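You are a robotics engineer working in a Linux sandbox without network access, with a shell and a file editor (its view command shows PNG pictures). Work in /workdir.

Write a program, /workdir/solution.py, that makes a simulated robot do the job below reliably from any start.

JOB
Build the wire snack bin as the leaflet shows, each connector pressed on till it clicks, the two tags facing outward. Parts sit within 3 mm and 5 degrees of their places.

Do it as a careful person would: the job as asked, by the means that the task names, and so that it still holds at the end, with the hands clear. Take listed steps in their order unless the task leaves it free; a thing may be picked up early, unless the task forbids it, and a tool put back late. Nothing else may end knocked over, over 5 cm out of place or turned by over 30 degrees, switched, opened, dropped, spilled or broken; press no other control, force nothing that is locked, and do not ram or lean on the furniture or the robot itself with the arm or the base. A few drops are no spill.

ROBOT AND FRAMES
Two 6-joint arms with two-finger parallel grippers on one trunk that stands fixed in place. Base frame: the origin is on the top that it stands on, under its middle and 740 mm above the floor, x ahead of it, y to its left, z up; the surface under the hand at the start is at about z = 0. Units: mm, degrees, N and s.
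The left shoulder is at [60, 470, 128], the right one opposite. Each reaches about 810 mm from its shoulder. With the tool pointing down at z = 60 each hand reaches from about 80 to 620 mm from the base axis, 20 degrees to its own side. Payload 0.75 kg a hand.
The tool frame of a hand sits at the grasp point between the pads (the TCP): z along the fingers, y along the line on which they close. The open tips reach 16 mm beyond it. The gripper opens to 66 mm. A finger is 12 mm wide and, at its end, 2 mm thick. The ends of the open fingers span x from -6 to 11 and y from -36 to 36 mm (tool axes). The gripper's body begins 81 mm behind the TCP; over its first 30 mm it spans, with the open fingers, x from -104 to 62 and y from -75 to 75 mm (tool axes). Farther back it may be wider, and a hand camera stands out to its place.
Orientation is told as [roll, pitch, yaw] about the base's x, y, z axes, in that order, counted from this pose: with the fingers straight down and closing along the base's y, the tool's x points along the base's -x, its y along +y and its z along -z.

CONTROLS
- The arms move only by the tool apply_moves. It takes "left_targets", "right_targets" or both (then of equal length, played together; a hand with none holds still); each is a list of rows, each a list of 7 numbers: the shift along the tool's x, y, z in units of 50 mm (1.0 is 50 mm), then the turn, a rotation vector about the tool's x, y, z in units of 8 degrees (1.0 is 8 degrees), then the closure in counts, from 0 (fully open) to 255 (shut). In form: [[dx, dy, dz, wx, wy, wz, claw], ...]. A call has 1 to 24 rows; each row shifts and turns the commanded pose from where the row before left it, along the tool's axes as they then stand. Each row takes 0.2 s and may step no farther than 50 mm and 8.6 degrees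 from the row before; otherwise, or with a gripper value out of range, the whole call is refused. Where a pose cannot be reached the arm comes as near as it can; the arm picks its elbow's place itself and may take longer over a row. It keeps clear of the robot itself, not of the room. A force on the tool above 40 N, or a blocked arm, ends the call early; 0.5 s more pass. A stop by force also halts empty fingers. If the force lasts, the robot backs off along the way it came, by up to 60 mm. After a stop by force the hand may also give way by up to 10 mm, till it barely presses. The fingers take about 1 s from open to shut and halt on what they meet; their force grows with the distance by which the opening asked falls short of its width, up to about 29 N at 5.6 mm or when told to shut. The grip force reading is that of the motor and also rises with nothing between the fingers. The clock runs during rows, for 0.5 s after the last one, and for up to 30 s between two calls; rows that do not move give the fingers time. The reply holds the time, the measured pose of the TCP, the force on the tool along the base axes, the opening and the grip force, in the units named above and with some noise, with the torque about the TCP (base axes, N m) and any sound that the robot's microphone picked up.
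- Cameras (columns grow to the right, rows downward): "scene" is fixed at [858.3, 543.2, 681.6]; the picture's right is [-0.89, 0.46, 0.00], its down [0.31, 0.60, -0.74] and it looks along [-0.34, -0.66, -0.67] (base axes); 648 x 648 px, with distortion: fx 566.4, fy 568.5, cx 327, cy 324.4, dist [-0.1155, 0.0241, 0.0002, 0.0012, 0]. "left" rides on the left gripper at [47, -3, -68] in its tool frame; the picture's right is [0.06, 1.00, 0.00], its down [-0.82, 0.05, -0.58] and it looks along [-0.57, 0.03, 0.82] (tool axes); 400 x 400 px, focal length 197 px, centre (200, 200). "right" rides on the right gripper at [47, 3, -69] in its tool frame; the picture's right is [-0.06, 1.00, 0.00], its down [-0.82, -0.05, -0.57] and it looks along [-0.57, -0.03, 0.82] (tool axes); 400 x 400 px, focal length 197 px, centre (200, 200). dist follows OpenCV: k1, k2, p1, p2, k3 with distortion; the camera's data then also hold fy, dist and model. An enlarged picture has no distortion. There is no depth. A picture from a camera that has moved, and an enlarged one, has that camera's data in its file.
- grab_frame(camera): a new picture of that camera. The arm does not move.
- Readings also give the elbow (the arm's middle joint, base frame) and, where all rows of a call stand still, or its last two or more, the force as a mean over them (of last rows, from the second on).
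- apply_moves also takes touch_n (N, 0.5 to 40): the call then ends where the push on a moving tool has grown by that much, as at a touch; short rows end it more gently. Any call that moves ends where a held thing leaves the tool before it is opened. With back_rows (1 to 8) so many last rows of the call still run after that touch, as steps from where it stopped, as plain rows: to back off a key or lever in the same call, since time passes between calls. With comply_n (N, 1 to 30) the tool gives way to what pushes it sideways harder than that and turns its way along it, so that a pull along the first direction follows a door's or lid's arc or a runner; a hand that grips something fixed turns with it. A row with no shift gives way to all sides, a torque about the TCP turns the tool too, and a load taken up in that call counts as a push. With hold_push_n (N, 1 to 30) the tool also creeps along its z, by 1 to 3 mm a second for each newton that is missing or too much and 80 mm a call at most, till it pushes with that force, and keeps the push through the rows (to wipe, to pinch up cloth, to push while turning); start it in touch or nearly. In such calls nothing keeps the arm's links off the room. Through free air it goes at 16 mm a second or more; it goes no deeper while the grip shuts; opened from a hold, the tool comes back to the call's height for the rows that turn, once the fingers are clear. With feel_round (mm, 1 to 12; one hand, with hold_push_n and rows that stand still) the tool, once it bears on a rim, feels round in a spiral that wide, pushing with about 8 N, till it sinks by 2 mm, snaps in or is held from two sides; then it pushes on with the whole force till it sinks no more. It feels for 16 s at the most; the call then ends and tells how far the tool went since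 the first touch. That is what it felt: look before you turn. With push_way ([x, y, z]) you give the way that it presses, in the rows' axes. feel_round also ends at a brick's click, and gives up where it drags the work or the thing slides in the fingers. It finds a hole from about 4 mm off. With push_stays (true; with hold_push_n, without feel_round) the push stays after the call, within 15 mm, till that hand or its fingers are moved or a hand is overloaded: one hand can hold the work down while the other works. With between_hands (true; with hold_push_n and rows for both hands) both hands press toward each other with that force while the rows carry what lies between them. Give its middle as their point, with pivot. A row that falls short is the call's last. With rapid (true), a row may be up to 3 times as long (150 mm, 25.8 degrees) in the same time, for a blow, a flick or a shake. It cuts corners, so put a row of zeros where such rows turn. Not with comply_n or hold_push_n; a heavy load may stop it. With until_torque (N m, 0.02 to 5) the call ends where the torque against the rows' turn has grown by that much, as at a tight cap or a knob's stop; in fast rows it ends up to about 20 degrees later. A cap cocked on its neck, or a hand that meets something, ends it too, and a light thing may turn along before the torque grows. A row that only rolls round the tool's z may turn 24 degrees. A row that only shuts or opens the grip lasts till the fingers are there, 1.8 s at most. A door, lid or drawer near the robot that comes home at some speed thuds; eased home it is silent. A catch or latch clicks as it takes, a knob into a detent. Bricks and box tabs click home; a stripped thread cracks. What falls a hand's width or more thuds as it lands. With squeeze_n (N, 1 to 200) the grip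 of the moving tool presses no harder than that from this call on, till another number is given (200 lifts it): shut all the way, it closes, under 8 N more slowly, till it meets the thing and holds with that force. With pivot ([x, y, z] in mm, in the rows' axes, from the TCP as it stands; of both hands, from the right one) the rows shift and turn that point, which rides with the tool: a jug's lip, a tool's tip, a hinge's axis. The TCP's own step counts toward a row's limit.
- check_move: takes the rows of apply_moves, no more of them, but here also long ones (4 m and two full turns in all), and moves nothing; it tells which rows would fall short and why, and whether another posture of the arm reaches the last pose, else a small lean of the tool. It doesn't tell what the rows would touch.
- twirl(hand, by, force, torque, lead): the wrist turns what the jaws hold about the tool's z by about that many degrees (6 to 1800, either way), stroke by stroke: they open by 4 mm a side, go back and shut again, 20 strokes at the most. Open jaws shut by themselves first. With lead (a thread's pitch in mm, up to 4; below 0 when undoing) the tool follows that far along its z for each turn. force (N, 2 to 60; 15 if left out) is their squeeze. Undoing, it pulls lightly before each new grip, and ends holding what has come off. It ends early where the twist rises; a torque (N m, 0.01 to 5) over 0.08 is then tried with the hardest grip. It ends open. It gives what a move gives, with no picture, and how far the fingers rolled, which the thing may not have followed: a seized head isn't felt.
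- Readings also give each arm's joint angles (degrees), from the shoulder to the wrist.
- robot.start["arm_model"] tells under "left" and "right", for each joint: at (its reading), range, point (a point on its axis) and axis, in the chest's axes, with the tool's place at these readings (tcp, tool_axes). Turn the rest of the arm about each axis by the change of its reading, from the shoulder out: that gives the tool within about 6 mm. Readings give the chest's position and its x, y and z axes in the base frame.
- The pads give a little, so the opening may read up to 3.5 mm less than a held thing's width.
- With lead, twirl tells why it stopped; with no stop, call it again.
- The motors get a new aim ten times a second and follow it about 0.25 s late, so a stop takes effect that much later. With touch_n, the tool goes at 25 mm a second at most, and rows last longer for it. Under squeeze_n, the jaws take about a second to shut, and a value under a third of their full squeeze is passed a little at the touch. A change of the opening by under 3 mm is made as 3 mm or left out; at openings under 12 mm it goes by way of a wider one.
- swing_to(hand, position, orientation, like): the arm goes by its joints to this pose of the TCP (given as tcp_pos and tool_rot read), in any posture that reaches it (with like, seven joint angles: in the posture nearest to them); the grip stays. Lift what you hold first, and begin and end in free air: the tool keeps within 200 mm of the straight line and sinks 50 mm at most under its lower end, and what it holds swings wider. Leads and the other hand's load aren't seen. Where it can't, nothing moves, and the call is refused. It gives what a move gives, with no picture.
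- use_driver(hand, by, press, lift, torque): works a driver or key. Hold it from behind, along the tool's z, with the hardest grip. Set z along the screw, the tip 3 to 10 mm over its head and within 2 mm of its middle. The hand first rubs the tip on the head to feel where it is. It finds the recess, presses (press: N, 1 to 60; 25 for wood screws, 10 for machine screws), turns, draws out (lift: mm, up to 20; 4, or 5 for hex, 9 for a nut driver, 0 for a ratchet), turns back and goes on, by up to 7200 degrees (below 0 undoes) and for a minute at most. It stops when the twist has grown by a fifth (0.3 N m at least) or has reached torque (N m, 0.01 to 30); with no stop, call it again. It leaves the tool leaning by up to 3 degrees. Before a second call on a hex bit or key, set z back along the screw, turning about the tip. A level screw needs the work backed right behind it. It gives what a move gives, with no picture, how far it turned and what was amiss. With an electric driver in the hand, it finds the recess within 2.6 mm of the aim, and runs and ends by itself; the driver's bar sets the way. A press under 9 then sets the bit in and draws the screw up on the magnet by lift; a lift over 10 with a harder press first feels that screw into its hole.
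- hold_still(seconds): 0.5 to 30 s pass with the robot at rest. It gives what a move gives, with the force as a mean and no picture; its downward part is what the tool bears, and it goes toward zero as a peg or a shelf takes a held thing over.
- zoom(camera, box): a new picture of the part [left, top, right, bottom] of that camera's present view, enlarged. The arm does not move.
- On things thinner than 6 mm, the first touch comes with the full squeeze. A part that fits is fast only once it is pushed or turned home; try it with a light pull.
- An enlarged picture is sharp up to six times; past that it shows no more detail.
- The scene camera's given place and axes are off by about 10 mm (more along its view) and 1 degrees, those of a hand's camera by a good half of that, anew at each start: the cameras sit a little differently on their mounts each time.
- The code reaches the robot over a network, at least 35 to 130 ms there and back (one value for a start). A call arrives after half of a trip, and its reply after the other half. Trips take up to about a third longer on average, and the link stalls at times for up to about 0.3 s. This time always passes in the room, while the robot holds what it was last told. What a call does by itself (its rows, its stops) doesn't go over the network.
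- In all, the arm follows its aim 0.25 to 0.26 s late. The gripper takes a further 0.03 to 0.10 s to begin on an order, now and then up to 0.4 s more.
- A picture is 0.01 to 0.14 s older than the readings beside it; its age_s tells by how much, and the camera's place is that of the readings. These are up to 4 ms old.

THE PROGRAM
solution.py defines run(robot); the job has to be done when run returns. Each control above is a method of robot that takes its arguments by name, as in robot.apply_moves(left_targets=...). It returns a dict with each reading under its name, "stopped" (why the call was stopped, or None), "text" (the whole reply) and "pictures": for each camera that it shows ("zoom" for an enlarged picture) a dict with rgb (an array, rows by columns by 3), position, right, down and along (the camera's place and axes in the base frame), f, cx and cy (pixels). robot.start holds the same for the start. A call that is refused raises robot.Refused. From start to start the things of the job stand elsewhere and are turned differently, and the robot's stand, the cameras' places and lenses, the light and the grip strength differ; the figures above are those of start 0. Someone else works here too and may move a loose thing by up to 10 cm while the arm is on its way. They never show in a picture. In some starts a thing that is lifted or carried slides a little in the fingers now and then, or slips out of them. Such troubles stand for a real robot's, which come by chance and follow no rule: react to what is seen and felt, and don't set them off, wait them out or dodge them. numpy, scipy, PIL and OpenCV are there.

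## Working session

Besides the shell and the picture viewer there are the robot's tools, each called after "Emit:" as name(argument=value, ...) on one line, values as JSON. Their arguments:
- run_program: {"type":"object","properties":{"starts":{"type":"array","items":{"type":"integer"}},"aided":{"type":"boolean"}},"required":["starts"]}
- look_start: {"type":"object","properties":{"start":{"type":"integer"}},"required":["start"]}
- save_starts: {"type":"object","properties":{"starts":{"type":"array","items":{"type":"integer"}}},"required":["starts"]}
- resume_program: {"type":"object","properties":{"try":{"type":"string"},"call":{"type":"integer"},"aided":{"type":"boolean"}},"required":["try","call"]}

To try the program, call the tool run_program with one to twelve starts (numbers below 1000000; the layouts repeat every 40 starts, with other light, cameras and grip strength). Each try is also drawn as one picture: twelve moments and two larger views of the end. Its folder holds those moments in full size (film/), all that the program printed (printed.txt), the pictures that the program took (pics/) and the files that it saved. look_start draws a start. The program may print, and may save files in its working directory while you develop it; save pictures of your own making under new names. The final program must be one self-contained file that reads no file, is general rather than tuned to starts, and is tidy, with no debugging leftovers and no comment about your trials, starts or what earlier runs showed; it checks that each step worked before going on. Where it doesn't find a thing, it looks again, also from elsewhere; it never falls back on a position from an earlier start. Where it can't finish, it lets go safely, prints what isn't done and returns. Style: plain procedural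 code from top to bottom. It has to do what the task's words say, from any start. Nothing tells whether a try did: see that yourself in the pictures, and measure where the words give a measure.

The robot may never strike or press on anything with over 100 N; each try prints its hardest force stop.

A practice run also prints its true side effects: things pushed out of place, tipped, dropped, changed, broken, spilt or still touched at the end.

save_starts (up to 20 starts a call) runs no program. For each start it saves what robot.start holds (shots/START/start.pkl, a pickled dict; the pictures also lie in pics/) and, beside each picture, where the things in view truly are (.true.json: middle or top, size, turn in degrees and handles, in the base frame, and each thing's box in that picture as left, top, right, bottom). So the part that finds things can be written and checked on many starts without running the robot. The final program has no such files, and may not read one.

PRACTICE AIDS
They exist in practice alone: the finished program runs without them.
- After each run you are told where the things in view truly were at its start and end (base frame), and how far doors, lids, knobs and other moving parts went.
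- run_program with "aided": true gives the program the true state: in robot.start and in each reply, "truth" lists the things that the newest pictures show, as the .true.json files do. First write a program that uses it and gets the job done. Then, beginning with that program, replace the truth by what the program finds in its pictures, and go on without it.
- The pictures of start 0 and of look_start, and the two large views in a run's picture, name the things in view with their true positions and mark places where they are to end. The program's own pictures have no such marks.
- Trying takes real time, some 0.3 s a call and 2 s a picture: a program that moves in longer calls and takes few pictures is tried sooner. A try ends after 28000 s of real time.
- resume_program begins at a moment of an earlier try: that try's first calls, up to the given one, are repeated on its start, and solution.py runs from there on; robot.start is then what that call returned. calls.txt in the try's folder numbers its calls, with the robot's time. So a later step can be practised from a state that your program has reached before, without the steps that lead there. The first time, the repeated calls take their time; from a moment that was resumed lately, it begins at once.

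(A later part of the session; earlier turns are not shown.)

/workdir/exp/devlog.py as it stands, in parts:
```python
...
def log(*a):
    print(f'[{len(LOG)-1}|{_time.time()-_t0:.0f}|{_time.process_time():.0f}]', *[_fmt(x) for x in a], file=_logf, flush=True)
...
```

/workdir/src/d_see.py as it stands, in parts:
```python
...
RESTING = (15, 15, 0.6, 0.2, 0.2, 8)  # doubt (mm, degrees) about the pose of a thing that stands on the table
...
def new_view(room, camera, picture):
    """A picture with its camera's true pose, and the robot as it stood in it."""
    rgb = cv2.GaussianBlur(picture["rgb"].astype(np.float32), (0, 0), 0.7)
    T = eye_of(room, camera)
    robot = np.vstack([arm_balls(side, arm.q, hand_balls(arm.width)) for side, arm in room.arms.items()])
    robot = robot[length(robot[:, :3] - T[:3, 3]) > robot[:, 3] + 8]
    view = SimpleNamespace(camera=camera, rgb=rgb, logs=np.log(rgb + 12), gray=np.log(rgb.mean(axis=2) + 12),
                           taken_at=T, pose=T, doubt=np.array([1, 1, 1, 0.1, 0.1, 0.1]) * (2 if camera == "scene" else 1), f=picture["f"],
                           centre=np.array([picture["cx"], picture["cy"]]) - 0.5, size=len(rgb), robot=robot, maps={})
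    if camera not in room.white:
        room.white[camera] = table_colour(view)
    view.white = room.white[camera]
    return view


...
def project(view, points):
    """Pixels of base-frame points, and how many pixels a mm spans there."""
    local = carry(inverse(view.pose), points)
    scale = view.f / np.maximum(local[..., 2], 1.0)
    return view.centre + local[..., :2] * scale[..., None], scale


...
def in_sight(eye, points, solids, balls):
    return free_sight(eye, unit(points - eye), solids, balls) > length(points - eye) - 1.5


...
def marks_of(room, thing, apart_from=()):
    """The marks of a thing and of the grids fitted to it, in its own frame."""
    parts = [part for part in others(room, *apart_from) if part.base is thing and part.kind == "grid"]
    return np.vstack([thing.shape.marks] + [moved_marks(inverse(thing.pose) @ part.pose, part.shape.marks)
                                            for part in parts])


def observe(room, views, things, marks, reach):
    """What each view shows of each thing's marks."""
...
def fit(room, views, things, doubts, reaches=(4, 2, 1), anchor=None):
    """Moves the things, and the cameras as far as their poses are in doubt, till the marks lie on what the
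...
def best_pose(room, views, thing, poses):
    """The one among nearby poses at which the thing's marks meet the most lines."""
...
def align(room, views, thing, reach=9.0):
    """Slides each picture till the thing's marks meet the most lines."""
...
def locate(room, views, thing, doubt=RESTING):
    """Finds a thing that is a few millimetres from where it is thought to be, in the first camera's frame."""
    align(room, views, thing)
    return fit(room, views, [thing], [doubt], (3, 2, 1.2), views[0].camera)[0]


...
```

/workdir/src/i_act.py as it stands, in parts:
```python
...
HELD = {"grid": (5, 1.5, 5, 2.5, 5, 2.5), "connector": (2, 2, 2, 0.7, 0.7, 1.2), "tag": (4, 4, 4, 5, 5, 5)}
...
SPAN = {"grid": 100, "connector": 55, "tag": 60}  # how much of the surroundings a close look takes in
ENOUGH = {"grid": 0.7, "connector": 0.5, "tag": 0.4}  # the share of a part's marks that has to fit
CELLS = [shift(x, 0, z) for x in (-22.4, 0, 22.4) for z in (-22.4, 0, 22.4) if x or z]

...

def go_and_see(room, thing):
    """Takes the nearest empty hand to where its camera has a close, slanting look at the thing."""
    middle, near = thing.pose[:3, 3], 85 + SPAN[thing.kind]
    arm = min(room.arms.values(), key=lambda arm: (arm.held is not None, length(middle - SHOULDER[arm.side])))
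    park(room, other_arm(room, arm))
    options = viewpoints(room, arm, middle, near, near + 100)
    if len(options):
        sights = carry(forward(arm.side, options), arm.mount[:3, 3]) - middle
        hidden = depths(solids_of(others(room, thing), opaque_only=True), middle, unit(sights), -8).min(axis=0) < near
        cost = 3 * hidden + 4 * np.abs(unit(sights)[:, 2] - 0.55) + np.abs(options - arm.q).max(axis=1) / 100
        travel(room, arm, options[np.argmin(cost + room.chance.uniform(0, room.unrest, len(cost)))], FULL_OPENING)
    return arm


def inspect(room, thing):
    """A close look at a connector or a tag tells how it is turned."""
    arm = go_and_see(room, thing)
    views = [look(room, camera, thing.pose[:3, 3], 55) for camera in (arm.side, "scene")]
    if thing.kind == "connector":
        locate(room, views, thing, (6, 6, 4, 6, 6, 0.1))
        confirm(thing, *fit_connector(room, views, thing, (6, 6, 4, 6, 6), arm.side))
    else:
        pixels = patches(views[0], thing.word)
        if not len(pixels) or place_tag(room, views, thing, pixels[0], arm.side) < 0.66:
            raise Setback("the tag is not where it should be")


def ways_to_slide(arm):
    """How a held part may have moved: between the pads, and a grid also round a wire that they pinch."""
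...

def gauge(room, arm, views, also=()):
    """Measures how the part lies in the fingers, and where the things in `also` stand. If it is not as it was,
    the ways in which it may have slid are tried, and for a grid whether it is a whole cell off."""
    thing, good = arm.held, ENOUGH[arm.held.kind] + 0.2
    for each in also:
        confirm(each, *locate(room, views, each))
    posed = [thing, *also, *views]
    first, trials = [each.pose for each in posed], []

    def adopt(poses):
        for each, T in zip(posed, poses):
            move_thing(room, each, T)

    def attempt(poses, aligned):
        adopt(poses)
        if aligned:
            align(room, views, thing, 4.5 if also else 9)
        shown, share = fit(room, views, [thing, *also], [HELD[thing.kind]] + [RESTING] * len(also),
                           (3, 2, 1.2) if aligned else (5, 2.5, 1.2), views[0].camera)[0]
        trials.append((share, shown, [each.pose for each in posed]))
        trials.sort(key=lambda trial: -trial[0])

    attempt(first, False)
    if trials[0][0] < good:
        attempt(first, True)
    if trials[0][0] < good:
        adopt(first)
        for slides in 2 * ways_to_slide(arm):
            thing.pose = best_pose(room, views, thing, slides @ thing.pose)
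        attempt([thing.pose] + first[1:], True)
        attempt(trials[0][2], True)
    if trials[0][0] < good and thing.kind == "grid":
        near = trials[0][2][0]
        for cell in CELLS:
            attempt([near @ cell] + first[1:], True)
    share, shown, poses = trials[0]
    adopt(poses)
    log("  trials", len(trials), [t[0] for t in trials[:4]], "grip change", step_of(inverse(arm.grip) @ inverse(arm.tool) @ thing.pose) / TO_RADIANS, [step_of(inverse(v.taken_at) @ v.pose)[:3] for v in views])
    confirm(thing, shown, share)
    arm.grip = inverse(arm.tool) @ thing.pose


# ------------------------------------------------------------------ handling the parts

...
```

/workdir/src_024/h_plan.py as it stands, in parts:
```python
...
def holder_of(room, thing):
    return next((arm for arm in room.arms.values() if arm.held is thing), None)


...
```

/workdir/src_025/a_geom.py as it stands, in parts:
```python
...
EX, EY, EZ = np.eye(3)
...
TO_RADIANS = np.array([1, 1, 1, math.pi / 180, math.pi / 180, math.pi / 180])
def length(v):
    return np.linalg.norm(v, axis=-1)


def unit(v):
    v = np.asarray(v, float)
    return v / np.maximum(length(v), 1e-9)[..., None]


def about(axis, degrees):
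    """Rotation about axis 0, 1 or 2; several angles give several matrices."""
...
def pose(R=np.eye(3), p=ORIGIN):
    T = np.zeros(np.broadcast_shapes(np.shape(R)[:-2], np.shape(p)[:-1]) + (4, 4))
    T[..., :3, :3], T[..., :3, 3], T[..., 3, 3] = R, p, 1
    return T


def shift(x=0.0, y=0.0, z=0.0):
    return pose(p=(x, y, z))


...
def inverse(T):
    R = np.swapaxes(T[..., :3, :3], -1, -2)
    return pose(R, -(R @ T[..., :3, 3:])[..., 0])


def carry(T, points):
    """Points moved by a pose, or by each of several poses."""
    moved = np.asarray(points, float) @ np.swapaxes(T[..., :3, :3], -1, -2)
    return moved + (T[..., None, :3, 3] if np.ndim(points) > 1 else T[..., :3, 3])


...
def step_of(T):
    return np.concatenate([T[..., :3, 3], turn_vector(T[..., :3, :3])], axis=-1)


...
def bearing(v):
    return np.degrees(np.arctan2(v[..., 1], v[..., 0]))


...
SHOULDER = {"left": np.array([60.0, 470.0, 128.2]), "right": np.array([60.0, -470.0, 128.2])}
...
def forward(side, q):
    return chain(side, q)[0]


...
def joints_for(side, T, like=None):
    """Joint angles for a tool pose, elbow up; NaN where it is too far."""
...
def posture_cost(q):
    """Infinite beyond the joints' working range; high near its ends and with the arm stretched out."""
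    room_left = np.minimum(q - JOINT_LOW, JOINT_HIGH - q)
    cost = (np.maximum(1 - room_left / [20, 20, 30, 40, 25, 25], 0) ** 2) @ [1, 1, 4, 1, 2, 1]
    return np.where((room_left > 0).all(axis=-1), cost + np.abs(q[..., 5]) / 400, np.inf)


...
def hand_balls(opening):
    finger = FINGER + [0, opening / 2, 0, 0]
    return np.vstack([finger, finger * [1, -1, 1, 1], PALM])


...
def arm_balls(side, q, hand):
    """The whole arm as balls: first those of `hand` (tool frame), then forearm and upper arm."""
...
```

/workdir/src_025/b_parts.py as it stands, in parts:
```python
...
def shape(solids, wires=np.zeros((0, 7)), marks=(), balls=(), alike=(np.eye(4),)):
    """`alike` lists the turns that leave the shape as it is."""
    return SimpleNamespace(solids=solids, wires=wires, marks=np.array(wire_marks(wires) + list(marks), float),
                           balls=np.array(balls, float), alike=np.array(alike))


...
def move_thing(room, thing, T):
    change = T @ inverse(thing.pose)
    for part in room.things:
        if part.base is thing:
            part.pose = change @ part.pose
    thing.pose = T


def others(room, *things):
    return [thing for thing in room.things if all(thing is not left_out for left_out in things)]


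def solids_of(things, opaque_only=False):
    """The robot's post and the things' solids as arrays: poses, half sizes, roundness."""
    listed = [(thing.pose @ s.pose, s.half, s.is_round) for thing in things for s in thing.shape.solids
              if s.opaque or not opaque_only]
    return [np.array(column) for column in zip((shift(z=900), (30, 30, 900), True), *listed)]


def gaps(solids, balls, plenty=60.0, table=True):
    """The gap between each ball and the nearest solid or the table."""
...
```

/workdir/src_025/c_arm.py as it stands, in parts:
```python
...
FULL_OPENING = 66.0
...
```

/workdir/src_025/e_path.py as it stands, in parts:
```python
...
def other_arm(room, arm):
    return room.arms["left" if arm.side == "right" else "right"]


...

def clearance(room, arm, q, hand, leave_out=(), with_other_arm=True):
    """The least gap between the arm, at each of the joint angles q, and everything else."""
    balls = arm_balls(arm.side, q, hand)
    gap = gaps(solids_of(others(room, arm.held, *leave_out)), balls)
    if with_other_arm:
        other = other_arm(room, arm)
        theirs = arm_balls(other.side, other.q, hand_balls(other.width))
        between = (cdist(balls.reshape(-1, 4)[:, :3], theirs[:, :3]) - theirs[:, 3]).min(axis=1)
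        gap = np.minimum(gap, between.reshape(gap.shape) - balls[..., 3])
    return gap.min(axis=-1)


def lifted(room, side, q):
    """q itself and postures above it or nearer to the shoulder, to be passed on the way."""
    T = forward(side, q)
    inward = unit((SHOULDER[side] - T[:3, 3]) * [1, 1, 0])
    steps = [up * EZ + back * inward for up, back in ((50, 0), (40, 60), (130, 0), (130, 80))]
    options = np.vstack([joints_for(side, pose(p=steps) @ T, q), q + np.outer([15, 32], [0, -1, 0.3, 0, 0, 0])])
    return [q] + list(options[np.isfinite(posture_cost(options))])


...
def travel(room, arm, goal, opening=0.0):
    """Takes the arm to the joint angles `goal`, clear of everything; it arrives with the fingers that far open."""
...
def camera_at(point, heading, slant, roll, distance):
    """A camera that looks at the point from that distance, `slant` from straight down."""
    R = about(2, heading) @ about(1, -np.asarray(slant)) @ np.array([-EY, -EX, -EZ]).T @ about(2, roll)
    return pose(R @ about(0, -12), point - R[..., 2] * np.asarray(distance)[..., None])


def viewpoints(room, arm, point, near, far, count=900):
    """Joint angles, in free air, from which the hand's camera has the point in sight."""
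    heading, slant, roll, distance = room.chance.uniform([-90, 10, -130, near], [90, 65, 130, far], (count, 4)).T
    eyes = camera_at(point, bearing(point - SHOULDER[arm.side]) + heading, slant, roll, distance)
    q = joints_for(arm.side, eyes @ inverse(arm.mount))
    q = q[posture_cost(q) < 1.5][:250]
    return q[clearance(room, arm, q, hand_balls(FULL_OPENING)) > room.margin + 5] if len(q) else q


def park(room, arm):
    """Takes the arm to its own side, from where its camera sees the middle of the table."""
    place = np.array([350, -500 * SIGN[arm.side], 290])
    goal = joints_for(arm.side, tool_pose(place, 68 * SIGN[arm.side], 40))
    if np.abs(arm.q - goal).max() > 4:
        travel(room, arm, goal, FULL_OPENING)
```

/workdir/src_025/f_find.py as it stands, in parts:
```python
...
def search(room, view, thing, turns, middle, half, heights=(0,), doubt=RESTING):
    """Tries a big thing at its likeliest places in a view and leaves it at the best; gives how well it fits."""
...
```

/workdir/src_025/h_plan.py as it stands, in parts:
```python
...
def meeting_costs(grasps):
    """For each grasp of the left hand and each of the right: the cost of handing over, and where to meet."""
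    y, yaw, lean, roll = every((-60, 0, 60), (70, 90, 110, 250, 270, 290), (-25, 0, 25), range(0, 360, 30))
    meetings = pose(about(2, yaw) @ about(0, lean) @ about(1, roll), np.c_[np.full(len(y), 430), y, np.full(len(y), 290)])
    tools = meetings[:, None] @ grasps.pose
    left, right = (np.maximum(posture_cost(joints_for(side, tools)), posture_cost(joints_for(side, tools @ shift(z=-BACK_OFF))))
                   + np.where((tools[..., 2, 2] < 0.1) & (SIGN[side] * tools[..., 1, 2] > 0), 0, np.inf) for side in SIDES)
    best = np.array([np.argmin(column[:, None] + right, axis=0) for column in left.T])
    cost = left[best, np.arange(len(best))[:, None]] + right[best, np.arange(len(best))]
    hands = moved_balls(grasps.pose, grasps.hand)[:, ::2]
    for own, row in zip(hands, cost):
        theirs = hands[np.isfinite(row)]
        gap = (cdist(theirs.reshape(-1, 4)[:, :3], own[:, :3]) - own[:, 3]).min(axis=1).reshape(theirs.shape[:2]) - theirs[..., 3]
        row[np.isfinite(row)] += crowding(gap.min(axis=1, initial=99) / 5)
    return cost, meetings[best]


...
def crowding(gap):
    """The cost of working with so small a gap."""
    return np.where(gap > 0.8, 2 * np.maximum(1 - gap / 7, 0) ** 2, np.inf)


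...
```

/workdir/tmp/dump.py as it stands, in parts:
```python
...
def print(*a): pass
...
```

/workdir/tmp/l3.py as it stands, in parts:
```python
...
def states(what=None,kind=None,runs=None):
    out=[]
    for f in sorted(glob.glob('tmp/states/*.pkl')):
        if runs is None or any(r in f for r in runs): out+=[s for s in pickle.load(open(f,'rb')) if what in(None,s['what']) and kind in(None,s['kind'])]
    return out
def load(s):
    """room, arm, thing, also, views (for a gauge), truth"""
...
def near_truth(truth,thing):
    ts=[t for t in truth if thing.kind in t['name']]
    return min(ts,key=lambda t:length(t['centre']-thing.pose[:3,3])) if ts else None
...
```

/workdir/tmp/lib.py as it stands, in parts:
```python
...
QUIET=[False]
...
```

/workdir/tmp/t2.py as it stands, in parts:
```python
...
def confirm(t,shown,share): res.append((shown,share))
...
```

View /workdir/tmp/a.png

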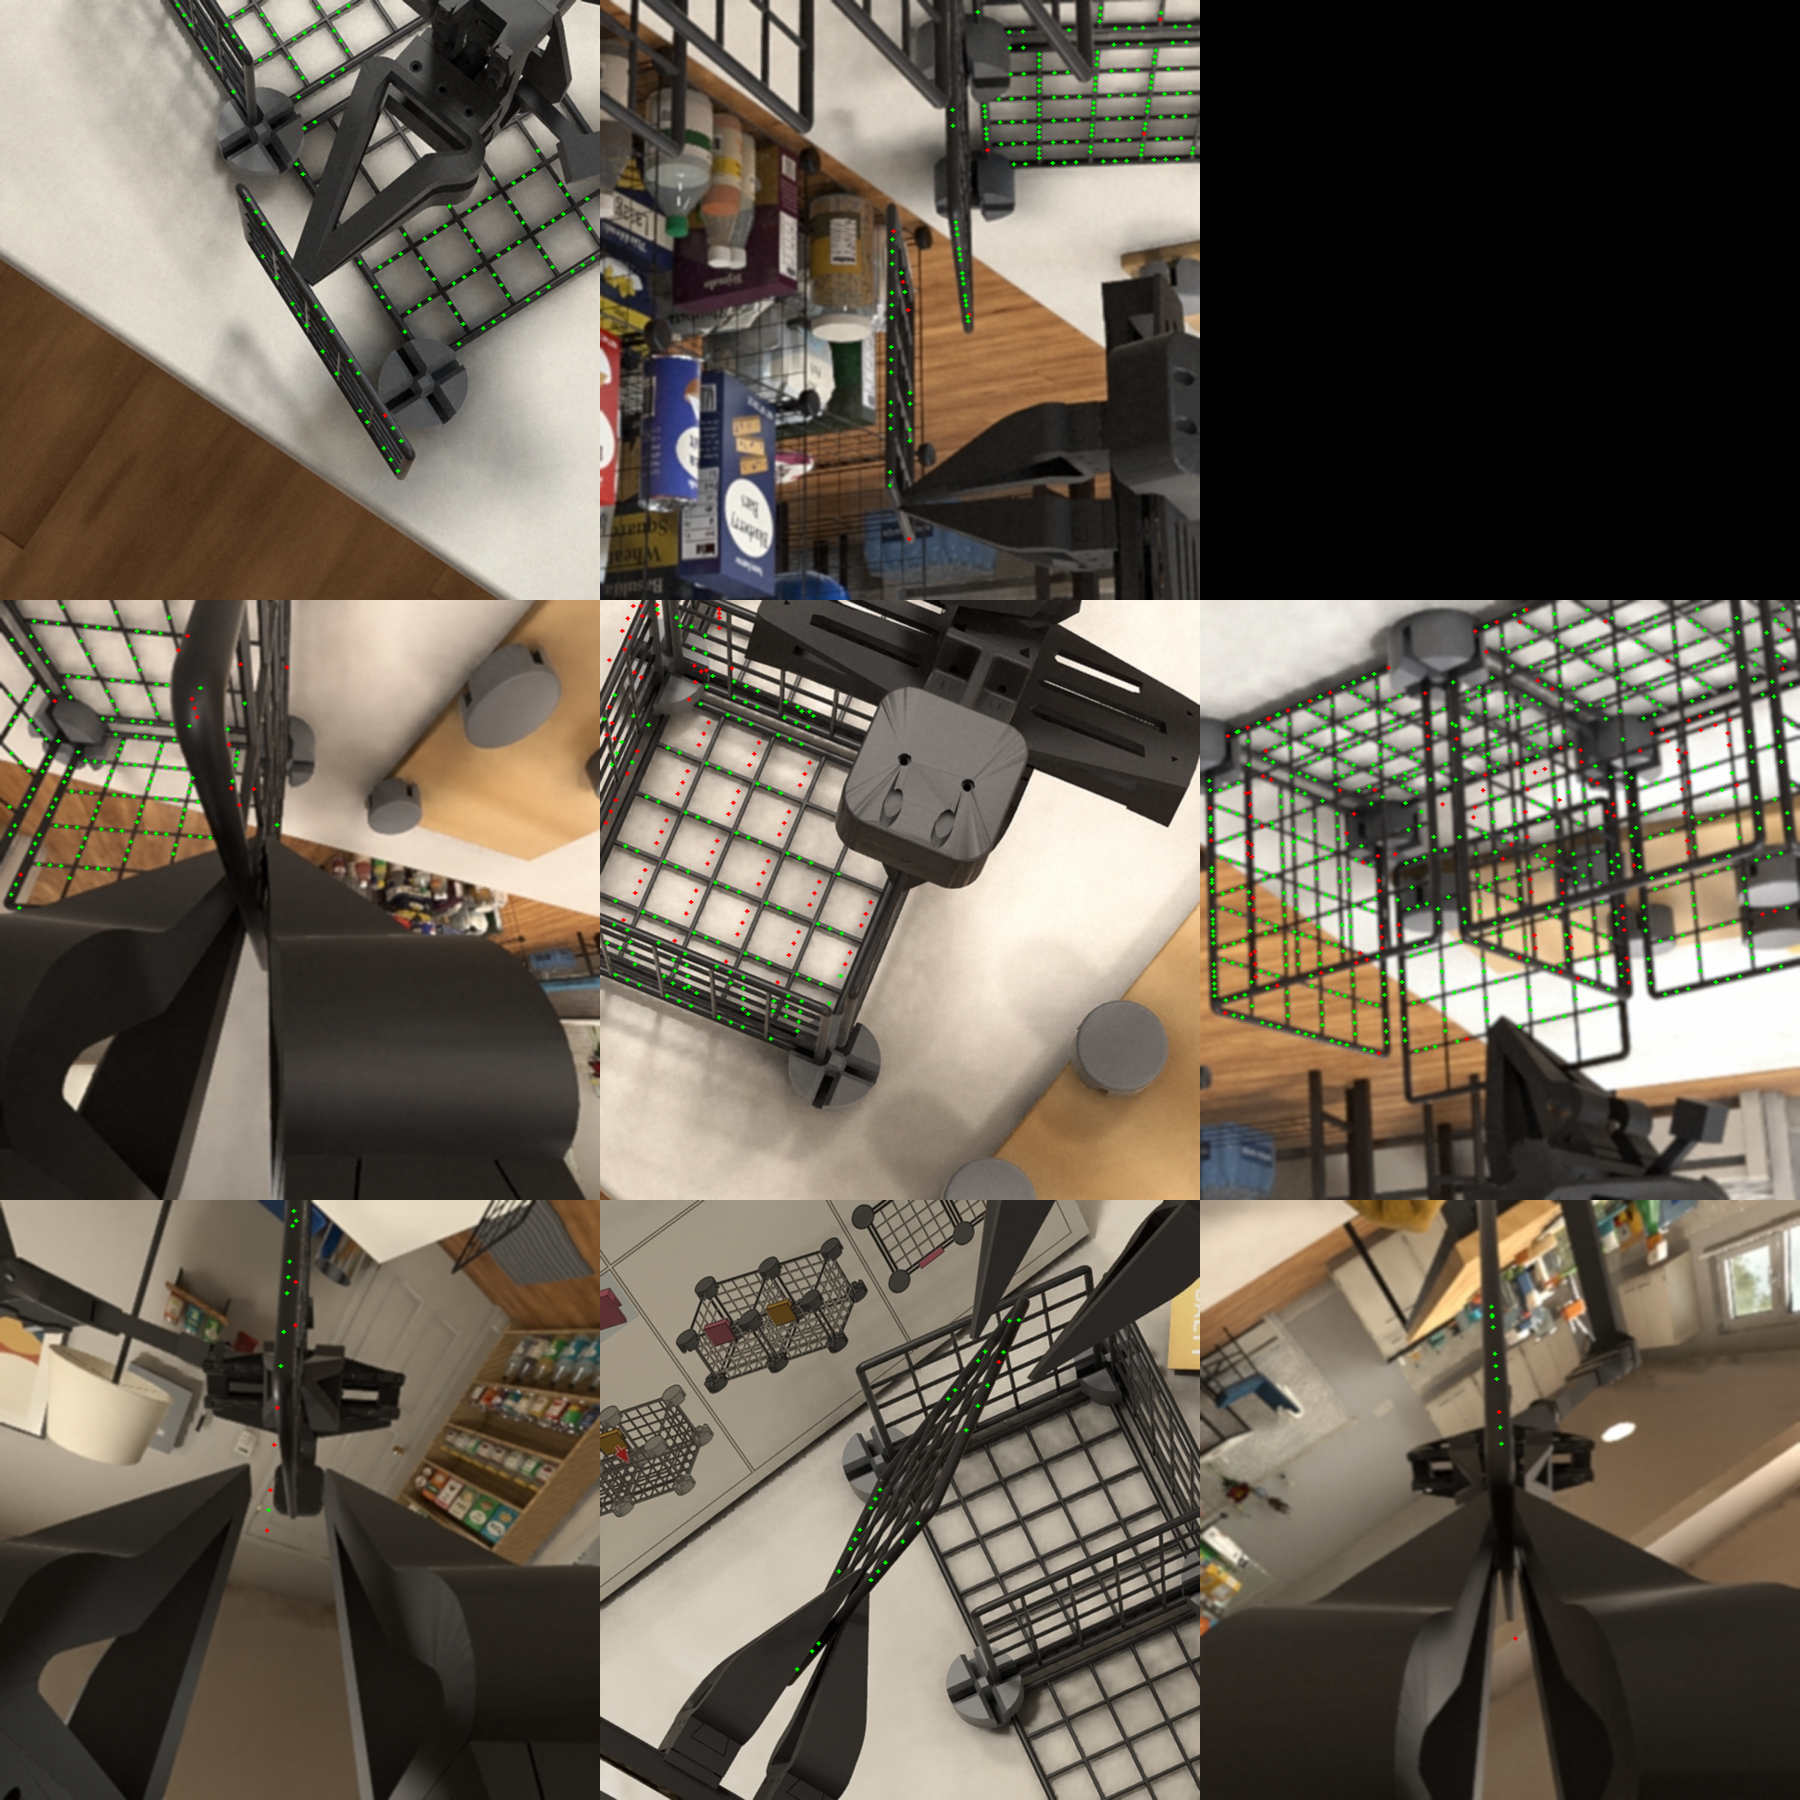

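```bash
cd /workdir && cat > tmp/t4.py <<'E'
exec(open('tmp/l3.py').read()); QUIET[0]=True
for s in states('gauge',None,sys.argv[1:]):
    room,arm,g,also,views,truth=load(s)
    if not also: continue
    tf=near_truth(truth,room.floor); b=room.floor.pose[:3,3]+[0,0,10]-tf['centre'] if tf else None
    r=locate(room,views,room.floor)
    S=observe(room,views,[room.floor],[marks_of(room,room.floor,[g])],1.2); out=[]
    for x in S:
        v=views[x.view]; px,sc=project(v,carry(room.floor.pose,x.points)); err=((x.found-px)*x.across).sum(1); ok=x.counts&(np.abs(err)<np.maximum(.55*sc,.7))
        m=carry(room.floor.pose,[0,0,60]); d=carry(v.taken_at@inverse(v.pose),m)-m
        out.append((v.camera[0],len(ok),round(ok.mean(),2),d.round().astype(int).tolist()))
    print(s['last'],g.kind[:4],b,out)
E
python3 tmp/t4.py 025_start7. | cut -c1-190 | awk 'NR%2==0'
```

```text
87 grid [ 3.2 -0.1 -0.1] [('r', 193, np.float64(0.98), [0, 0, 0]), ('s', 199, np.float64(1.0), [0, 0, -1]), ('l', 196, np.float64(1.0), [1, 1, -2])]
129 grid [ 2.7 -0.3  0.1] [('r', 128, np.float64(0.98), [0, 0, 0]), ('s', 213, np.float64(1.0), [0, 0, 1]), ('l', 132, np.float64(0.99), [1, 1, -1])]
154 grid [ 3.7  0.5 -0.7] [('r', 95, np.float64(0.92), [0, 0, 0]), ('s', 222, np.float64(1.0), [0, 0, 0]), ('l', 271, np.float64(0.99), [1, 1, -2])]
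186 grid [ 3.3 -0.9 -0.3] [('r', 195, np.float64(1.0), [0, 0, 0]), ('s', 227, np.float64(1.0), [-1, 0, -1]), ('l', 317, np.float64(0.99), [0, 0, -3])]
292 grid [ 5.  -0.7 -2.4] [('l', 575, np.float64(0.98), [0, 0, 0]), ('s', 488, np.float64(1.0), [-1, 0, 0]), ('r', 515, np.float64(0.92), [0, 0, 0])]
313 grid [ 3.4 -0.6  0.4] [('l', 443, np.float64(0.97), [0, 0, 0]), ('s', 474, np.float64(0.98), [0, -1, -1]), ('r', 538, np.float64(0.92), [0, -1, -1])]
374 grid [ 3.7 -1.   1.2] [('l', 270, np.float64(0.95), [0, 0, 0]), ('s', 249, np.float64(1.0), [-1, 0, -1]), ('r', 430, np.float64(0.83), [1, 1, -1])]
443 grid [ 3.3 -0.5  0.5] [('l', 225, np.float64(0.99), [0, 0, 0]), ('s', 271, np.float64(1.0), [0, 0, 1]), ('r', 405, np.float64(0.93), [1, -2, 0])]
471 grid [3.1 0.6 0.4] [('l', 166, np.float64(0.98), [0, 0, 0]), ('s', 265, np.float64(1.0), [0, -1, 1]), ('r', 510, np.float64(0.87), [1, -1, 0])]
528 grid [ 3.8 -0.2 -0. ] [('l', 156, np.float64(0.96), [0, 0, 0]), ('s', 226, np.float64(0.99), [-1, 0, 0]), ('r', 776, np.float64(0.85), [0, 0, 0])]
575 conn [3.7 0.2 0.2] [('l', 475, np.float64(0.97), [0, 0, 0]), ('s', 284, np.float64(1.0), [-1, 0, 0]), ('r', 336, np.float64(0.79), [0, 0, 0])]
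592 conn [3.2 0.4 0.4] [('l', 225, np.float64(0.98), [0, 0, 0]), ('s', 242, np.float64(1.0), [0, 0, 3]), ('r', 546, np.float64(0.79), [0, -2, 0])]
650 conn [ 3.5 -0.1  0.4] [('l', 256, np.float64(0.97), [0, 0, 0]), ('s', 237, np.float64(1.0), [-1, 0, 1]), ('r', 662, np.float64(0.82), [0, 1, 0])]
712 conn [ 2.9  0.2 -0.5] [('l', 276, np.float64(0.87), [0, 0, 0]), ('s', 171, np.float64(0.99), [0, -1, 1]), ('r', 91, np.float64(0.9), [1, -1, 0])]
733 conn [2.8 0.7 0.2] [('l', 311, np.float64(0.91), [0, 0, 0]), ('s', 138, np.float64(0.99), [0, -1, 2]), ('r', 224, np.float64(0.89), [1, -1, -1])]
756 conn [2.9 0.9 0.3] [('l', 316, np.float64(0.93), [0, 0, 0]), ('s', 134, np.float64(1.0), [1, 0, 3]), ('r', 223, np.float64(0.86), [1, -1, -1])]
777 conn [2.8 0.9 0.2] [('l', 312, np.float64(0.88), [0, 0, 0]), ('s', 135, np.float64(0.99), [0, -1, 0]), ('r', 227, np.float64(0.86), [1, 0, -1])]
796 conn [3.1 0.6 0. ] [('l', 317, np.float64(0.91), [0, 0, 0]), ('s', 136, np.float64(1.0), [0, -1, 1]), ('r', 201, np.float64(0.87), [2, -1, -1])]
816 conn [3.1 0.3 0.3] [('l', 311, np.float64(0.9), [0, 0, 0]), ('s', 140, np.float64(1.0), [1, 0, 3]), ('r', 191, np.float64(0.91), [1, -1, -1])]
835 conn [3.3 0.3 0.5] [('l', 317, np.float64(0.89), [0, 0, 0]), ('s', 145, np.float64(0.99), [1, -1, 2]), ('r', 196, np.float64(0.91), [1, 0, -1])]
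868 conn [2.6 0.6 0.1] [('l', 253, np.float64(0.88), [0, 0, 0]), ('s', 161, np.float64(1.0), [0, 0, 1]), ('r', 93, np.float64(0.89), [1, 0, 0])]
884 conn [3.3 1.1 0.2] [('l', 318, np.float64(0.9), [0, 0, 0]), ('s', 137, np.float64(0.99), [0, 0, 2]), ('r', 224, np.float64(0.91), [0, 0, -1])]
903 conn [3.7 0.7 0.3] [('l', 316, np.float64(0.88), [0, 0, 0]), ('s', 139, np.float64(0.99), [1, 0, 2]), ('r', 222, np.float64(0.88), [0, 0, -1])]
922 conn [2.6 0.8 0.3] [('l', 319, np.float64(0.89), [0, 0, 0]), ('s', 141, np.float64(1.0), [0, -1, 1]), ('r', 222, np.float64(0.89), [2, 0, -1])]
941 conn [3.  0.5 0.2] [('l', 315, np.float64(0.89), [0, 0, 0]), ('s', 141, np.float64(0.99), [0, -1, 1]), ('r', 195, np.float64(0.91), [2, 0, -1])]
961 conn [2.9 0.7 0.4] [('l', 316, np.float64(0.9), [0, 0, 0]), ('s', 147, np.float64(1.0), [1, 0, 2]), ('r', 191, np.float64(0.94), [2, 0, -1])]
978 conn [3.3 0.5 0.3] [('l', 316, np.float64(0.89), [0, 0, 0]), ('s', 145, np.float64(1.0), [0, 0, 1]), ('r', 195, np.float64(0.89), [1, -1, -1])]
1005 conn [ 2.5 -0.2  0.1] [('l', 278, np.float64(0.88), [0, 0, 0]), ('s', 169, np.float64(0.99), [0, -1, 1]), ('r', 94, np.float64(0.91), [2, -1, 0])]
1027 conn [3.5 1.1 0.2] [('l', 329, np.float64(0.9), [0, 0, 0]), ('s', 157, np.float64(1.0), [0, -1, 0]), ('r', 229, np.float64(0.84), [1, 0, -1])]
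1046 conn [2.5 1.1 0.5] [('l', 327, np.float64(0.92), [0, 0, 0]), ('s', 154, np.float64(0.99), [0, -1, 1]), ('r', 218, np.float64(0.89), [1, 0, -1])]
1066 conn [3.4 1.3 0.2] [('l', 328, np.float64(0.91), [0, 0, 0]), ('s', 154, np.float64(0.99), [0, -1, 1]), ('r', 218, np.float64(0.91), [2, 0, -1])]
1086 conn [4.  0.6 0.1] [('l', 313, np.float64(0.91), [0, 0, 0]), ('s', 162, np.float64(1.0), [0, -1, 1]), ('r', 202, np.float64(0.93), [1, 1, -1])]
1127 conn [ 4.9 -1.3  0.5] [('l', 78, np.float64(1.0), [0, 0, 0]), ('s', 131, np.float64(1.0), [-1, 0, 0]), ('r', 319, np.float64(0.85), [0, 0, -1])]
1148 conn [ 3.4 -0.4  0.9] [('l', 67, np.float64(0.97), [0, 0, 0]), ('s', 49, np.float64(1.0), [0, 0, 1]), ('r', 330, np.float64(0.86), [1, 1, -1])]
1169 conn [ 3.7 -0.2  0.9] [('l', 60, np.float64(1.0), [0, 0, 0]), ('s', 46, np.float64(1.0), [0, 0, 1]), ('r', 328, np.float64(0.86), [1, 1, -1])]
1188 conn [ 2.5 -0.1  0.8] [('l', 65, np.float64(0.97), [0, 0, 0]), ('s', 51, np.float64(1.0), [0, 0, 1]), ('r', 338, np.float64(0.86), [1, 1, -1])]
1211 conn [ 3.1 -0.8  0.7] [('l', 52, np.float64(0.96), [0, 0, 0]), ('s', 51, np.float64(1.0), [0, 0, 1]), ('r', 318, np.float64(0.86), [1, 1, -2])]
1237 conn [ 3.1 -0.   1. ] [('l', 55, np.float64(1.0), [0, 0, 0]), ('s', 55, np.float64(0.98), [0, -1, 1]), ('r', 315, np.float64(0.88), [1, 1, -2])]
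1264 conn [ 3.2 -0.   0.5] [('l', 50, np.float64(1.0), [0, 0, 0]), ('s', 53, np.float64(1.0), [0, 0, 0]), ('r', 316, np.float64(0.88), [1, 1, -2])]
```

```bash
cd /workdir && for d in runs/01[5-9]* runs/02*; do f=$d/log.txt; [ -f $f ] && echo "$d picks $(grep -c 'STEP pick' $f) left $(grep -c 'TEXT.*left the tool' $f) thud $(grep -c 'TEXT.*thud' $f)"; done | awk '$3>0 || $5>0 || $7>0'; ls runs | wc -l; grep -l "left the tool" runs/*/log.txt runs/*/printed.txt 2>/dev/null; ls runs/025_start4; cat runs/025_start4/printed.txt | head
```

```text
runs/017_start15 picks 1 left 0 thud 0
runs/017_start4 picks 2 left 0 thud 0
runs/018_start15 picks 1 left 1 thud 0
runs/018_start4 picks 10 left 0 thud 0
runs/018_start7 picks 4 left 0 thud 0
runs/019_start11 picks 1 left 0 thud 0
runs/019_start15 picks 8 left 0 thud 0
runs/019_start4 picks 4 left 1 thud 0
runs/019_start7 picks 4 left 0 thud 0
runs/021_start11 picks 0 left 0 thud 1
runs/022_start11 picks 0 left 0 thud 1
runs/025_start11 picks 15 left 0 thud 0
runs/025_start15 picks 7 left 0 thud 0
runs/025_start18 picks 2 left 0 thud 0
runs/025_start19 picks 18 left 0 thud 0
runs/025_start4 picks 6 left 1 thud 1
runs/025_start7 picks 11 left 0 thud 0
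50
runs/018_start15/log.txt
runs/019_start4/log.txt
runs/025_start4/log.txt
runs/025_start4/printed.txt
calls.txt
film
film.png
log.pkl
log.txt
pics
printed.txt
room_0010.pkl
room_0064.pkl
room_0129.pkl
room_0199.pkl
room_0280.pkl
room_0328.pkl
room_0382.pkl
room_0431.pkl
room_0460.pkl
room_0487.pkl
room_0513.pkl
room_0537.pkl
room_0561.pkl
room_0585.pkl
room_0609.pkl
solution.py
Setback: the grid is not where it should be.
solution.py:1797: UserWarning: Gimbal lock detected. Setting third angle to zero since it is not possible to uniquely determine all angles.
  step = plan(room, thing, seat)
Setback: the grid is not where it should be.
Setback: the right arm was stopped: stopped in row 11 (right hand): the held thing left the tool; the commanded pose is now the measured one.
Setback: a grid is not to be found.
Setback: a grid is not to be found.
Setback: a grid is not to be found.
Setback: a grid is not to be found.
Setback: a grid is not to be found.
```

```bash
cd /workdir && for r in 018_start15 019_start4 025_start4; do echo == $r; grep -B7 -A1 "TEXT.*left the tool" runs/$r/log.txt | cut -c1-230; done; for d in runs/025*; do echo $d; grep "grip change" $d/log.txt | python3 -c "
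import sys,re,ast
for l in sys.stdin:
    m=re.search(r'grip change (\[.*?\])',l); v=ast.literal_eval(m.group(1))
    if max(map(abs,v[:3]))>4.5 or max(map(abs,v[3:]))>4.5: print('   ',l[:l.index(']')+1],v)
" | head -8; done
```

```text
== 018_start15
[62|137|17] travel right 1 spare 3.0 goal [15.7, 37.3, 53.0, 28.8, 73.1, 90.9] [599.9, -222.7, 160.9, 164.0, -29.0, 104.5]
[66|143|17]   seen rack 358 0.94 [495.7, -213.7, -1.2, 0.3, 0.1, 6.7] None
[66|143|17]   seen grid 92 0.97 [606.4, -201.6, 64.5, 0.0, -0.4, 96.7] ['off', [0.4, -5.6, -2.5], 'yaw', 96.66, 97.0, 'tilt', 0.42, 0]
[77|154|17]   shut 3.9 for 1.2 [-1.0, 0.6, -0.5]
[81|162|17] plan grid cost 1.18 checked 1 of 8 [['right', 22, [-0.7, -0.0, 56.2, 180.0, -30.0, 0.0]], [523.4, 66.1, 62.9, 6.5, 89.9, -160.8]]
[81|162|17] STEP fit grid right
[81|162|17] travel right 2 spare 3.0 goal [63.7, 44.0, 60.7, -62.8, 49.1, 83.6] [468.6, 53.8, 125.6, -180.0, 59.9, -167.3]
[82|169|17]   TEXT apply_moves ['stopped in row 22 (right hand): the held thing left the tool; the commanded pose is now the measured one']
[83|170|17] Traceback (most recent call last):
== 019_start4
[227|363|39] travel left 3 spare 0.68 goal [46.1, 36.9, 71.0, 34.2, 35.5, -49.4] [456.0, -35.4, 99.0, 179.7, 45.0, 106.0]
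[232|370|39]   seen rack 532 0.96 [482.7, -123.7, -4.5, 0.1, -0.2, 16.2] None
[232|370|39]   seen grid 127 0.98 [482.5, -124.0, 62.4, -0.2, 0.1, 106.3] ['off', [-0.5, -1.0, -4.6], 'yaw', 106.25, 107.0, 'tilt', 0.22, 0]
[243|379|39]   shut 2.9 for 2.9 [0.5, -0.4, 0.9]
[247|384|40] plan grid cost 1.29 checked 1 of 8 [['left', 96, [61.1, 0.0, 3.7, 180.0, 45.0, 0.0]], [565.7, 176.7, 62.4, 2.0, -89.9, -94.9]]
[247|384|40] STEP fit grid left
[247|384|40] travel left 2 spare 2.54 goal [12.6, 36.5, 58.2, 45.0, 79.8, 93.5] [565.8, 214.3, 167.5, -180.0, -44.9, -92.9]
[248|387|40]   TEXT apply_moves ['stopped in row 9 (left hand): the held thing left the tool; the commanded pose is now the measured one']
[249|387|40] Traceback (most recent call last):
== 025_start4
[480|841|79]   there? connector 58 0.95 [437.2, 342.1, 15.6, 1.3, 0.4, -12.7]
[481|842|79]   there? connector 70 0.86 [437.8, 449.8, 17.6, 0.2, -0.3, 35.4]
[482|843|79]   there? connector 77 0.87 [600.8, 338.2, 14.8, 0.2, -1.4, 8.9]
[485|846|79]   there? connector 83 0.83 [616.2, 416.4, 14.8, 23.5, -13.8, 118.9]
[485|846|79] plan grid cost 2.95 of 8 [['right', 104, [5.8, 14.6, 56.0, -90.0, 0.0, 163.0]], ['left', 177, [49.5, 0.0, -11.2, 180.0, 90.0, 0.0]], [379.1, 249.9, 64.0, 26.0, -89.6, 150.7]]
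[485|846|79] STEP hand over grid right
[485|846|79] travel right 2 spare 38.0 goal [60.5, 17.2, 62.7, -49.7, 69.7, -5.7] [445.8, -78.7, 342.8, -124.4, 18.0, -99.4]
[486|849|79]   TEXT apply_moves ['heard: thud', 'stopped in row 11 (right hand): the held thing left the tool; the commanded pose is now the measured one']
[487|850|79] SETBACK the right arm was stopped: stopped in row 11 (right hand): the held thing left the tool; the commanded pose is now the measured one
runs/025_start11
    [182|351|33] [4.8, 0.9, 5.6, 0.4, -0.1, 0.1]
    [186|361|34] [-6.2, -0.2, -5.3, -0.0, 0.4, -0.1]
    [450|734|53] [-2.2, 0.0, -5.8, -0.2, 0.6, 0.2]
runs/025_start15
    [276|481|37] [-4.0, -0.1, 10.9, -0.7, -0.5, -0.8]
    [280|492|38] [1.7, -0.4, -10.4, 0.4, 0.4, 1.0]
    [440|745|50] [4.8, 0.6, 2.4, 0.1, 0.0, 0.3]
    [444|755|50] [-6.2, 0.1, -2.9, 0.4, 0.1, 0.2]
    [549|946|64] [-12.8, -0.7, -0.7, 0.1, -1.8, -0.1]
    [553|957|66] [-5.7, 1.3, -11.2, -0.2, -0.4, -0.7]
    [571|997|68] [-6.1, -0.1, 2.0, -0.1, 0.1, 0.1]
    [596|1063|72] [3.4, 0.1, 1.4, 0.4, -6.4, 0.0]
runs/025_start18
    [138|297|32] [-4.5, 0.6, 15.3, 0.6, 8.6, -0.3]
    [161|341|33] [11.4, -2.6, -24.7, -0.0, 0.4, -0.7]
    [171|358|34] [-1.1, 0.8, -4.6, -0.1, -0.1, -1.3]
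    [183|378|35] [1.9, 0.8, -5.1, -0.7, 1.4, -1.7]
    [205|418|37] [-6.3, -0.7, -10.1, -0.9, -9.0, -0.2]
    [209|425|38] [-9.6, -0.9, -7.3, 0.1, -3.5, -0.1]
    [224|445|39] [-12.5, -0.4, -3.7, 0.8, 4.5, 0.7]
    [370|715|62] [1.1, -2.6, 9.7, 3.6, 2.6, 5.5]
runs/025_start19
runs/025_start4
    [85|226|39] [2.8, -0.1, -2.7, -0.0, -5.2, 0.5]
    [224|435|57] [4.4, 1.6, 7.8, 0.1, -0.1, 0.0]
runs/025_start7
    [425|703|51] [5.0, -0.0, -0.2, 0.3, -0.2, 0.1]
    [522|877|59] [-6.4, 0.2, -2.9, -1.2, 2.0, 0.4]
    [1005|1601|94] [0.6, -0.2, -8.0, -1.3, -2.8, -0.1]
```

```bash
cd /workdir && cp -r src src_025b && python3 - <<'E'
import re
def sub(f,a,b,n=1):
    s=open(f).read(); assert s.count(a)>=1,(f,a); open(f,'w').write(s.replace(a,b) if n==0 else s.replace(a,b,n))
def between(f,a,b,new):
    s=open(f).read(); i=s.index(a); j=s.index(b,i); open(f,'w').write(s[:i]+new+s[j:])
open('tmp/ed.py','w').write('''def sub(f,a,b,n=1):
    f='/workdir/src/'+f; s=open(f).read(); assert s.count(a)>=1,(f,a); open(f,'w').write(s.replace(a,b) if n==0 else s.replace(a,b,n))
def between(f,a,b,new):
    f='/workdir/src/'+f; s=open(f).read(); i=s.index(a); j=s.index(b,i) if b else len(s); open(f,'w').write(s[:i]+new+s[j:])
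''')
exec(open('tmp/ed.py').read())
between('e_path.py','def clearance(','def lifted(','''def robot_balls(arm):
    return arm_balls(arm.side, arm.q, hand_balls(arm.width))


def gap_between(balls, theirs):
    """The gap between each of the balls and the nearest of `theirs`."""
    gap = (cdist(balls.reshape(-1, 4)[:, :3], theirs[:, :3]) - theirs[:, 3]).min(axis=1)
    return gap.reshape(balls.shape[:-1]) - balls[..., 3]


def clearance(room, arm, q, hand, leave_out=(), with_other_arm=True):
    """The least gap between the arm, at each of the joint angles q, and everything else."""
    balls = arm_balls(arm.side, q, hand)
    gap = gaps(solids_of(others(room, arm.held, *leave_out)), balls)
    if with_other_arm:
        gap = np.minimum(gap, gap_between(balls, robot_balls(other_arm(room, arm))))
    return gap.min(axis=-1)


''')
between('e_path.py','def viewpoints(','def park(','''def viewpoints(room, arm, point, near, far, count=900):
    """Joint angles, in free air and well away from the other arm, from which the hand's camera faces the point."""
    heading, slant, roll, distance = room.chance.uniform([-100, 10, -130, near], [100, 68, 130, far], (count, 4)).T
    eyes = camera_at(point, bearing(point - SHOULDER[arm.side]) + heading, slant, roll, distance)
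    q, hand = joints_for(arm.side, eyes @ inverse(arm.mount)), hand_balls(FULL_OPENING)
    q = q[posture_cost(q) < 1.5][:300]
    if len(q):
        aloof = gap_between(arm_balls(arm.side, q, hand), robot_balls(other_arm(room, arm))).min(axis=1) > 80
        q = q[aloof & (clearance(room, arm, q, hand, with_other_arm=False) > room.margin + 5)]
    return q


''')
sub('d_see.py','''np.vstack([arm_balls(side, arm.q, hand_balls(arm.width)) for side, arm in room.arms.items()])''','''np.vstack([robot_balls(arm) for arm in room.arms.values()])''')
sub('h_plan.py','''        theirs = hands[np.isfinite(row)]
        gap = (cdist(theirs.reshape(-1, 4)[:, :3], own[:, :3]) - own[:, 3]).min(axis=1).reshape(theirs.shape[:2]) - theirs[..., 3]
        row[np.isfinite(row)] += crowding(gap.min(axis=1, initial=99) / 5)
''','''        row[np.isfinite(row)] += crowding(gap_between(hands[np.isfinite(row)], own).min(axis=1, initial=99) / 5)
''')
between('i_act.py','def go_and_see(','def inspect(','''def go_and_see(room, thing):
    """Takes the nearest empty hand to where its camera sees the most of the thing's faces."""
    middle, holder = thing.pose[:3, 3], holder_of(room, thing)
    arm = min(room.arms.values(), key=lambda arm: (arm.held is not None, length(middle - SHOULDER[arm.side])))
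    if holder is None:
        park(room, other_arm(room, arm))
    near = 85 + SPAN[thing.kind] + 70 * (holder is not None)
    options = viewpoints(room, arm, middle, near, near + 130, 2000)
    if len(options):
        points, normals = carry(thing.pose, FACES[thing.kind][:, :3]), FACES[thing.kind][:, 3:] @ thing.pose[:3, :3].T
        solids, balls = solids_of(others(room, thing), opaque_only=True), robot_balls(other_arm(room, arm))
        seen = np.array([np.clip((unit(eye - points) * normals).sum(axis=1), 0, 0.75) @ in_sight(eye, points, solids, balls)
                         for eye in carry(forward(arm.side, options), arm.mount[:3, 3])])
        cost = np.abs(options - arm.q).max(axis=1) / 100 - 8 * seen / max(seen.max(), 1)
        log("  vantage", len(options), seen.max(), seen[np.argmin(cost)])
        travel(room, arm, options[np.argmin(cost + room.chance.uniform(0, room.unrest, len(cost)))], FULL_OPENING)
    return arm


''')
sub('i_act.py','''CELLS = [''','''FACES = {  # points, with their normals, that tell the most about a part's pose
    "grid": np.array([(x, 0, z, 0, y, 0) for x in (-56, 0, 56) for z in (-56, 0, 56) for y in (-1, 1)]),
    "connector": np.array([(*(19 * out + z * EZ), *out) for out in about(2, (0, 90, 180, 270))[..., 0] for z in (-5, 3)]),
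    "tag": np.array([(x, 6 * y, z, 0, y, 0) for x in (-20, 20) for z in (-18, 18) for y in (-1, 1)]
                    + [(23 * x, 0, 15, x, 0, 0) for x in (-1, 1)] + [(x, 0, 22, 0, 0, 1) for x in (-20, 20)])}
CELLS = [''')
between('i_act.py','def gauge(','# ------------------------------------------------------------------ handling','''def gauge(room, arm, views, also=()):
    """Measures how the part lies in the fingers, and where the things in `also` stand. If it is not as it was,
    the ways in which it may have slid are tried, and for a grid whether it is a whole cell off."""
    thing, enough = arm.held, ENOUGH[arm.held.kind]
    for each in also:
        confirm(each, *locate(room, views, each))
    posed = [thing, *also, *views]
    first, trials = [each.pose for each in posed], []

    def adopt(poses):
        for each, T in zip(posed, poses):
            move_thing(room, each, T)

    def attempt(T, handicap, aligned=False):
        adopt([T] + first[1:])
        if aligned:
            align(room, views, thing)
        for reaches in ((5, 2.5, 1.2), (2, 1.2)):
            shown, share = fit(room, views, [thing, *also], [HELD[thing.kind]] + [RESTING] * len(also), reaches,
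                               views[0].camera)[0]
        trials.append((shown * (share - enough) - handicap, shown, share, [each.pose for each in posed]))
        trials.sort(key=lambda trial: -trial[0])

    def in_doubt():
        return trials[0][2] < enough + 0.2

    attempt(first[0], 0)
    if in_doubt() and not also:
        attempt(first[0], 3, aligned=True)
    if in_doubt():
        adopt(first)
        for slides in 2 * ways_to_slide(arm):
            thing.pose = best_pose(room, views, thing, slides @ thing.pose)
        attempt(thing.pose, 6, aligned=not also)
    for T in trials[0][3][0] @ CELLS if in_doubt() and thing.kind == "grid" else ():
        attempt(T, 14, aligned=not also)
    _, shown, share, poses = trials[0]
    adopt(poses)
    log("  trials", len(trials), [t[:3] for t in trials[:3]], "grip change", step_of(inverse(arm.grip) @ inverse(arm.tool) @ thing.pose) / TO_RADIANS, [step_of(inverse(v.taken_at) @ v.pose)[:3] for v in views])
    confirm(thing, shown, share)
    arm.grip = inverse(arm.tool) @ thing.pose


''')
sub('i_act.py','CELLS = [shift(x, 0, z) for x in (-22.4, 0, 22.4) for z in (-22.4, 0, 22.4) if x or z]','CELLS = np.array([shift(x, 0, z) for x in (-22.4, 0, 22.4) for z in (-22.4, 0, 22.4) if x or z])')
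E
(timeout 550 python3 tmp/t2.py grid 0 > tmp/o1.txt 2>&1 & timeout 550 python3 tmp/t2.py grid 1 > tmp/o2.txt 2>&1; wait); grep -v start18 tmp/o1.txt | tail -40 ; echo; tail -40 tmp/o2.txt
```

```text
025_start15 276 air before 4 [  5.3 -11.4  -1.1] [[241, 0.92]] BAD
025_start15 511 air before 17 [-5.3  1.1  9.6] [[217, 0.89]] BAD
025_start15 549 air before 8 [-5.4 -9.  10.8] [[198, 0.94]] BAD
025_start15 674 floor before 24 [-0.1  0.6 -0.4] [[1158, 0.93], [117, 0.78]] 
025_start15 696 floor before 24 [ -0.3   3.8 -23.8] [[1170, 0.93], [100, 0.83]] BAD
025_start15 719 floor before 23 [ -0.3   3.6 -24. ] [[1162, 0.93], [98, 0.87]] BAD
025_start15 792 floor before 23 [  0.    3.9 -23.9] [[1156, 0.91], [93, 0.86]] BAD
025_start15 956 air before 25 [  0.7   0.5 -14.6] [[251, 0.8]] BAD
025_start15 989 air before 32 [ 0.2 11.1  1.5] [[258, 0.73]] BAD
025_start4 129 floor before 3 [-1.1 -0.1 -1.1] [[634, 0.95], [100, 0.78]] 
025_start4 153 floor before 3 [-0.8 -0.8 -0.1] [[551, 0.94], [87, 0.68]] 
025_start4 192 floor before 2 [-0.6  0.5 -0.8] [[622, 0.94], [112, 0.79]] 
025_start4 224 air before 1 [ 4.2 -8.7  0.6] [[225, 0.95]] BAD
025_start7 450 floor before 3 [ 0.1  2.9 -1.9] [[998, 0.94], [133, 0.87]] BAD
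188 bad 22 share pct [0.68, 0.83, 0.9, 0.96] floor [0.88, 0.89, 0.94] 381s

025_start15 174 floor before 5 [-1.  -3.8 -0.1] [[376, 0.97], [216, 0.93]] BAD
025_start15 276 air before 4 [  5.3 -11.5  -1. ] [[236, 0.92]] BAD
025_start19 311 air before 6 [-9.6  6.1  9.7] [[221, 0.91]] BAD
025_start4 129 floor before 3 [-1.1 -0.1 -1. ] [[619, 0.94], [103, 0.77]] 
025_start4 192 floor before 2 [ 7.4 -1.3  7. ] [[628, 0.92], [108, 0.46]] BAD
025_start4 348 floor before 3 [-0.9 -4.2  0.6] [[933, 0.95], [165, 0.81]] BAD
139 bad 5 share pct [0.77, 0.85, 0.92, 0.96] floor [0.86, 0.89, 0.95] 338s
```

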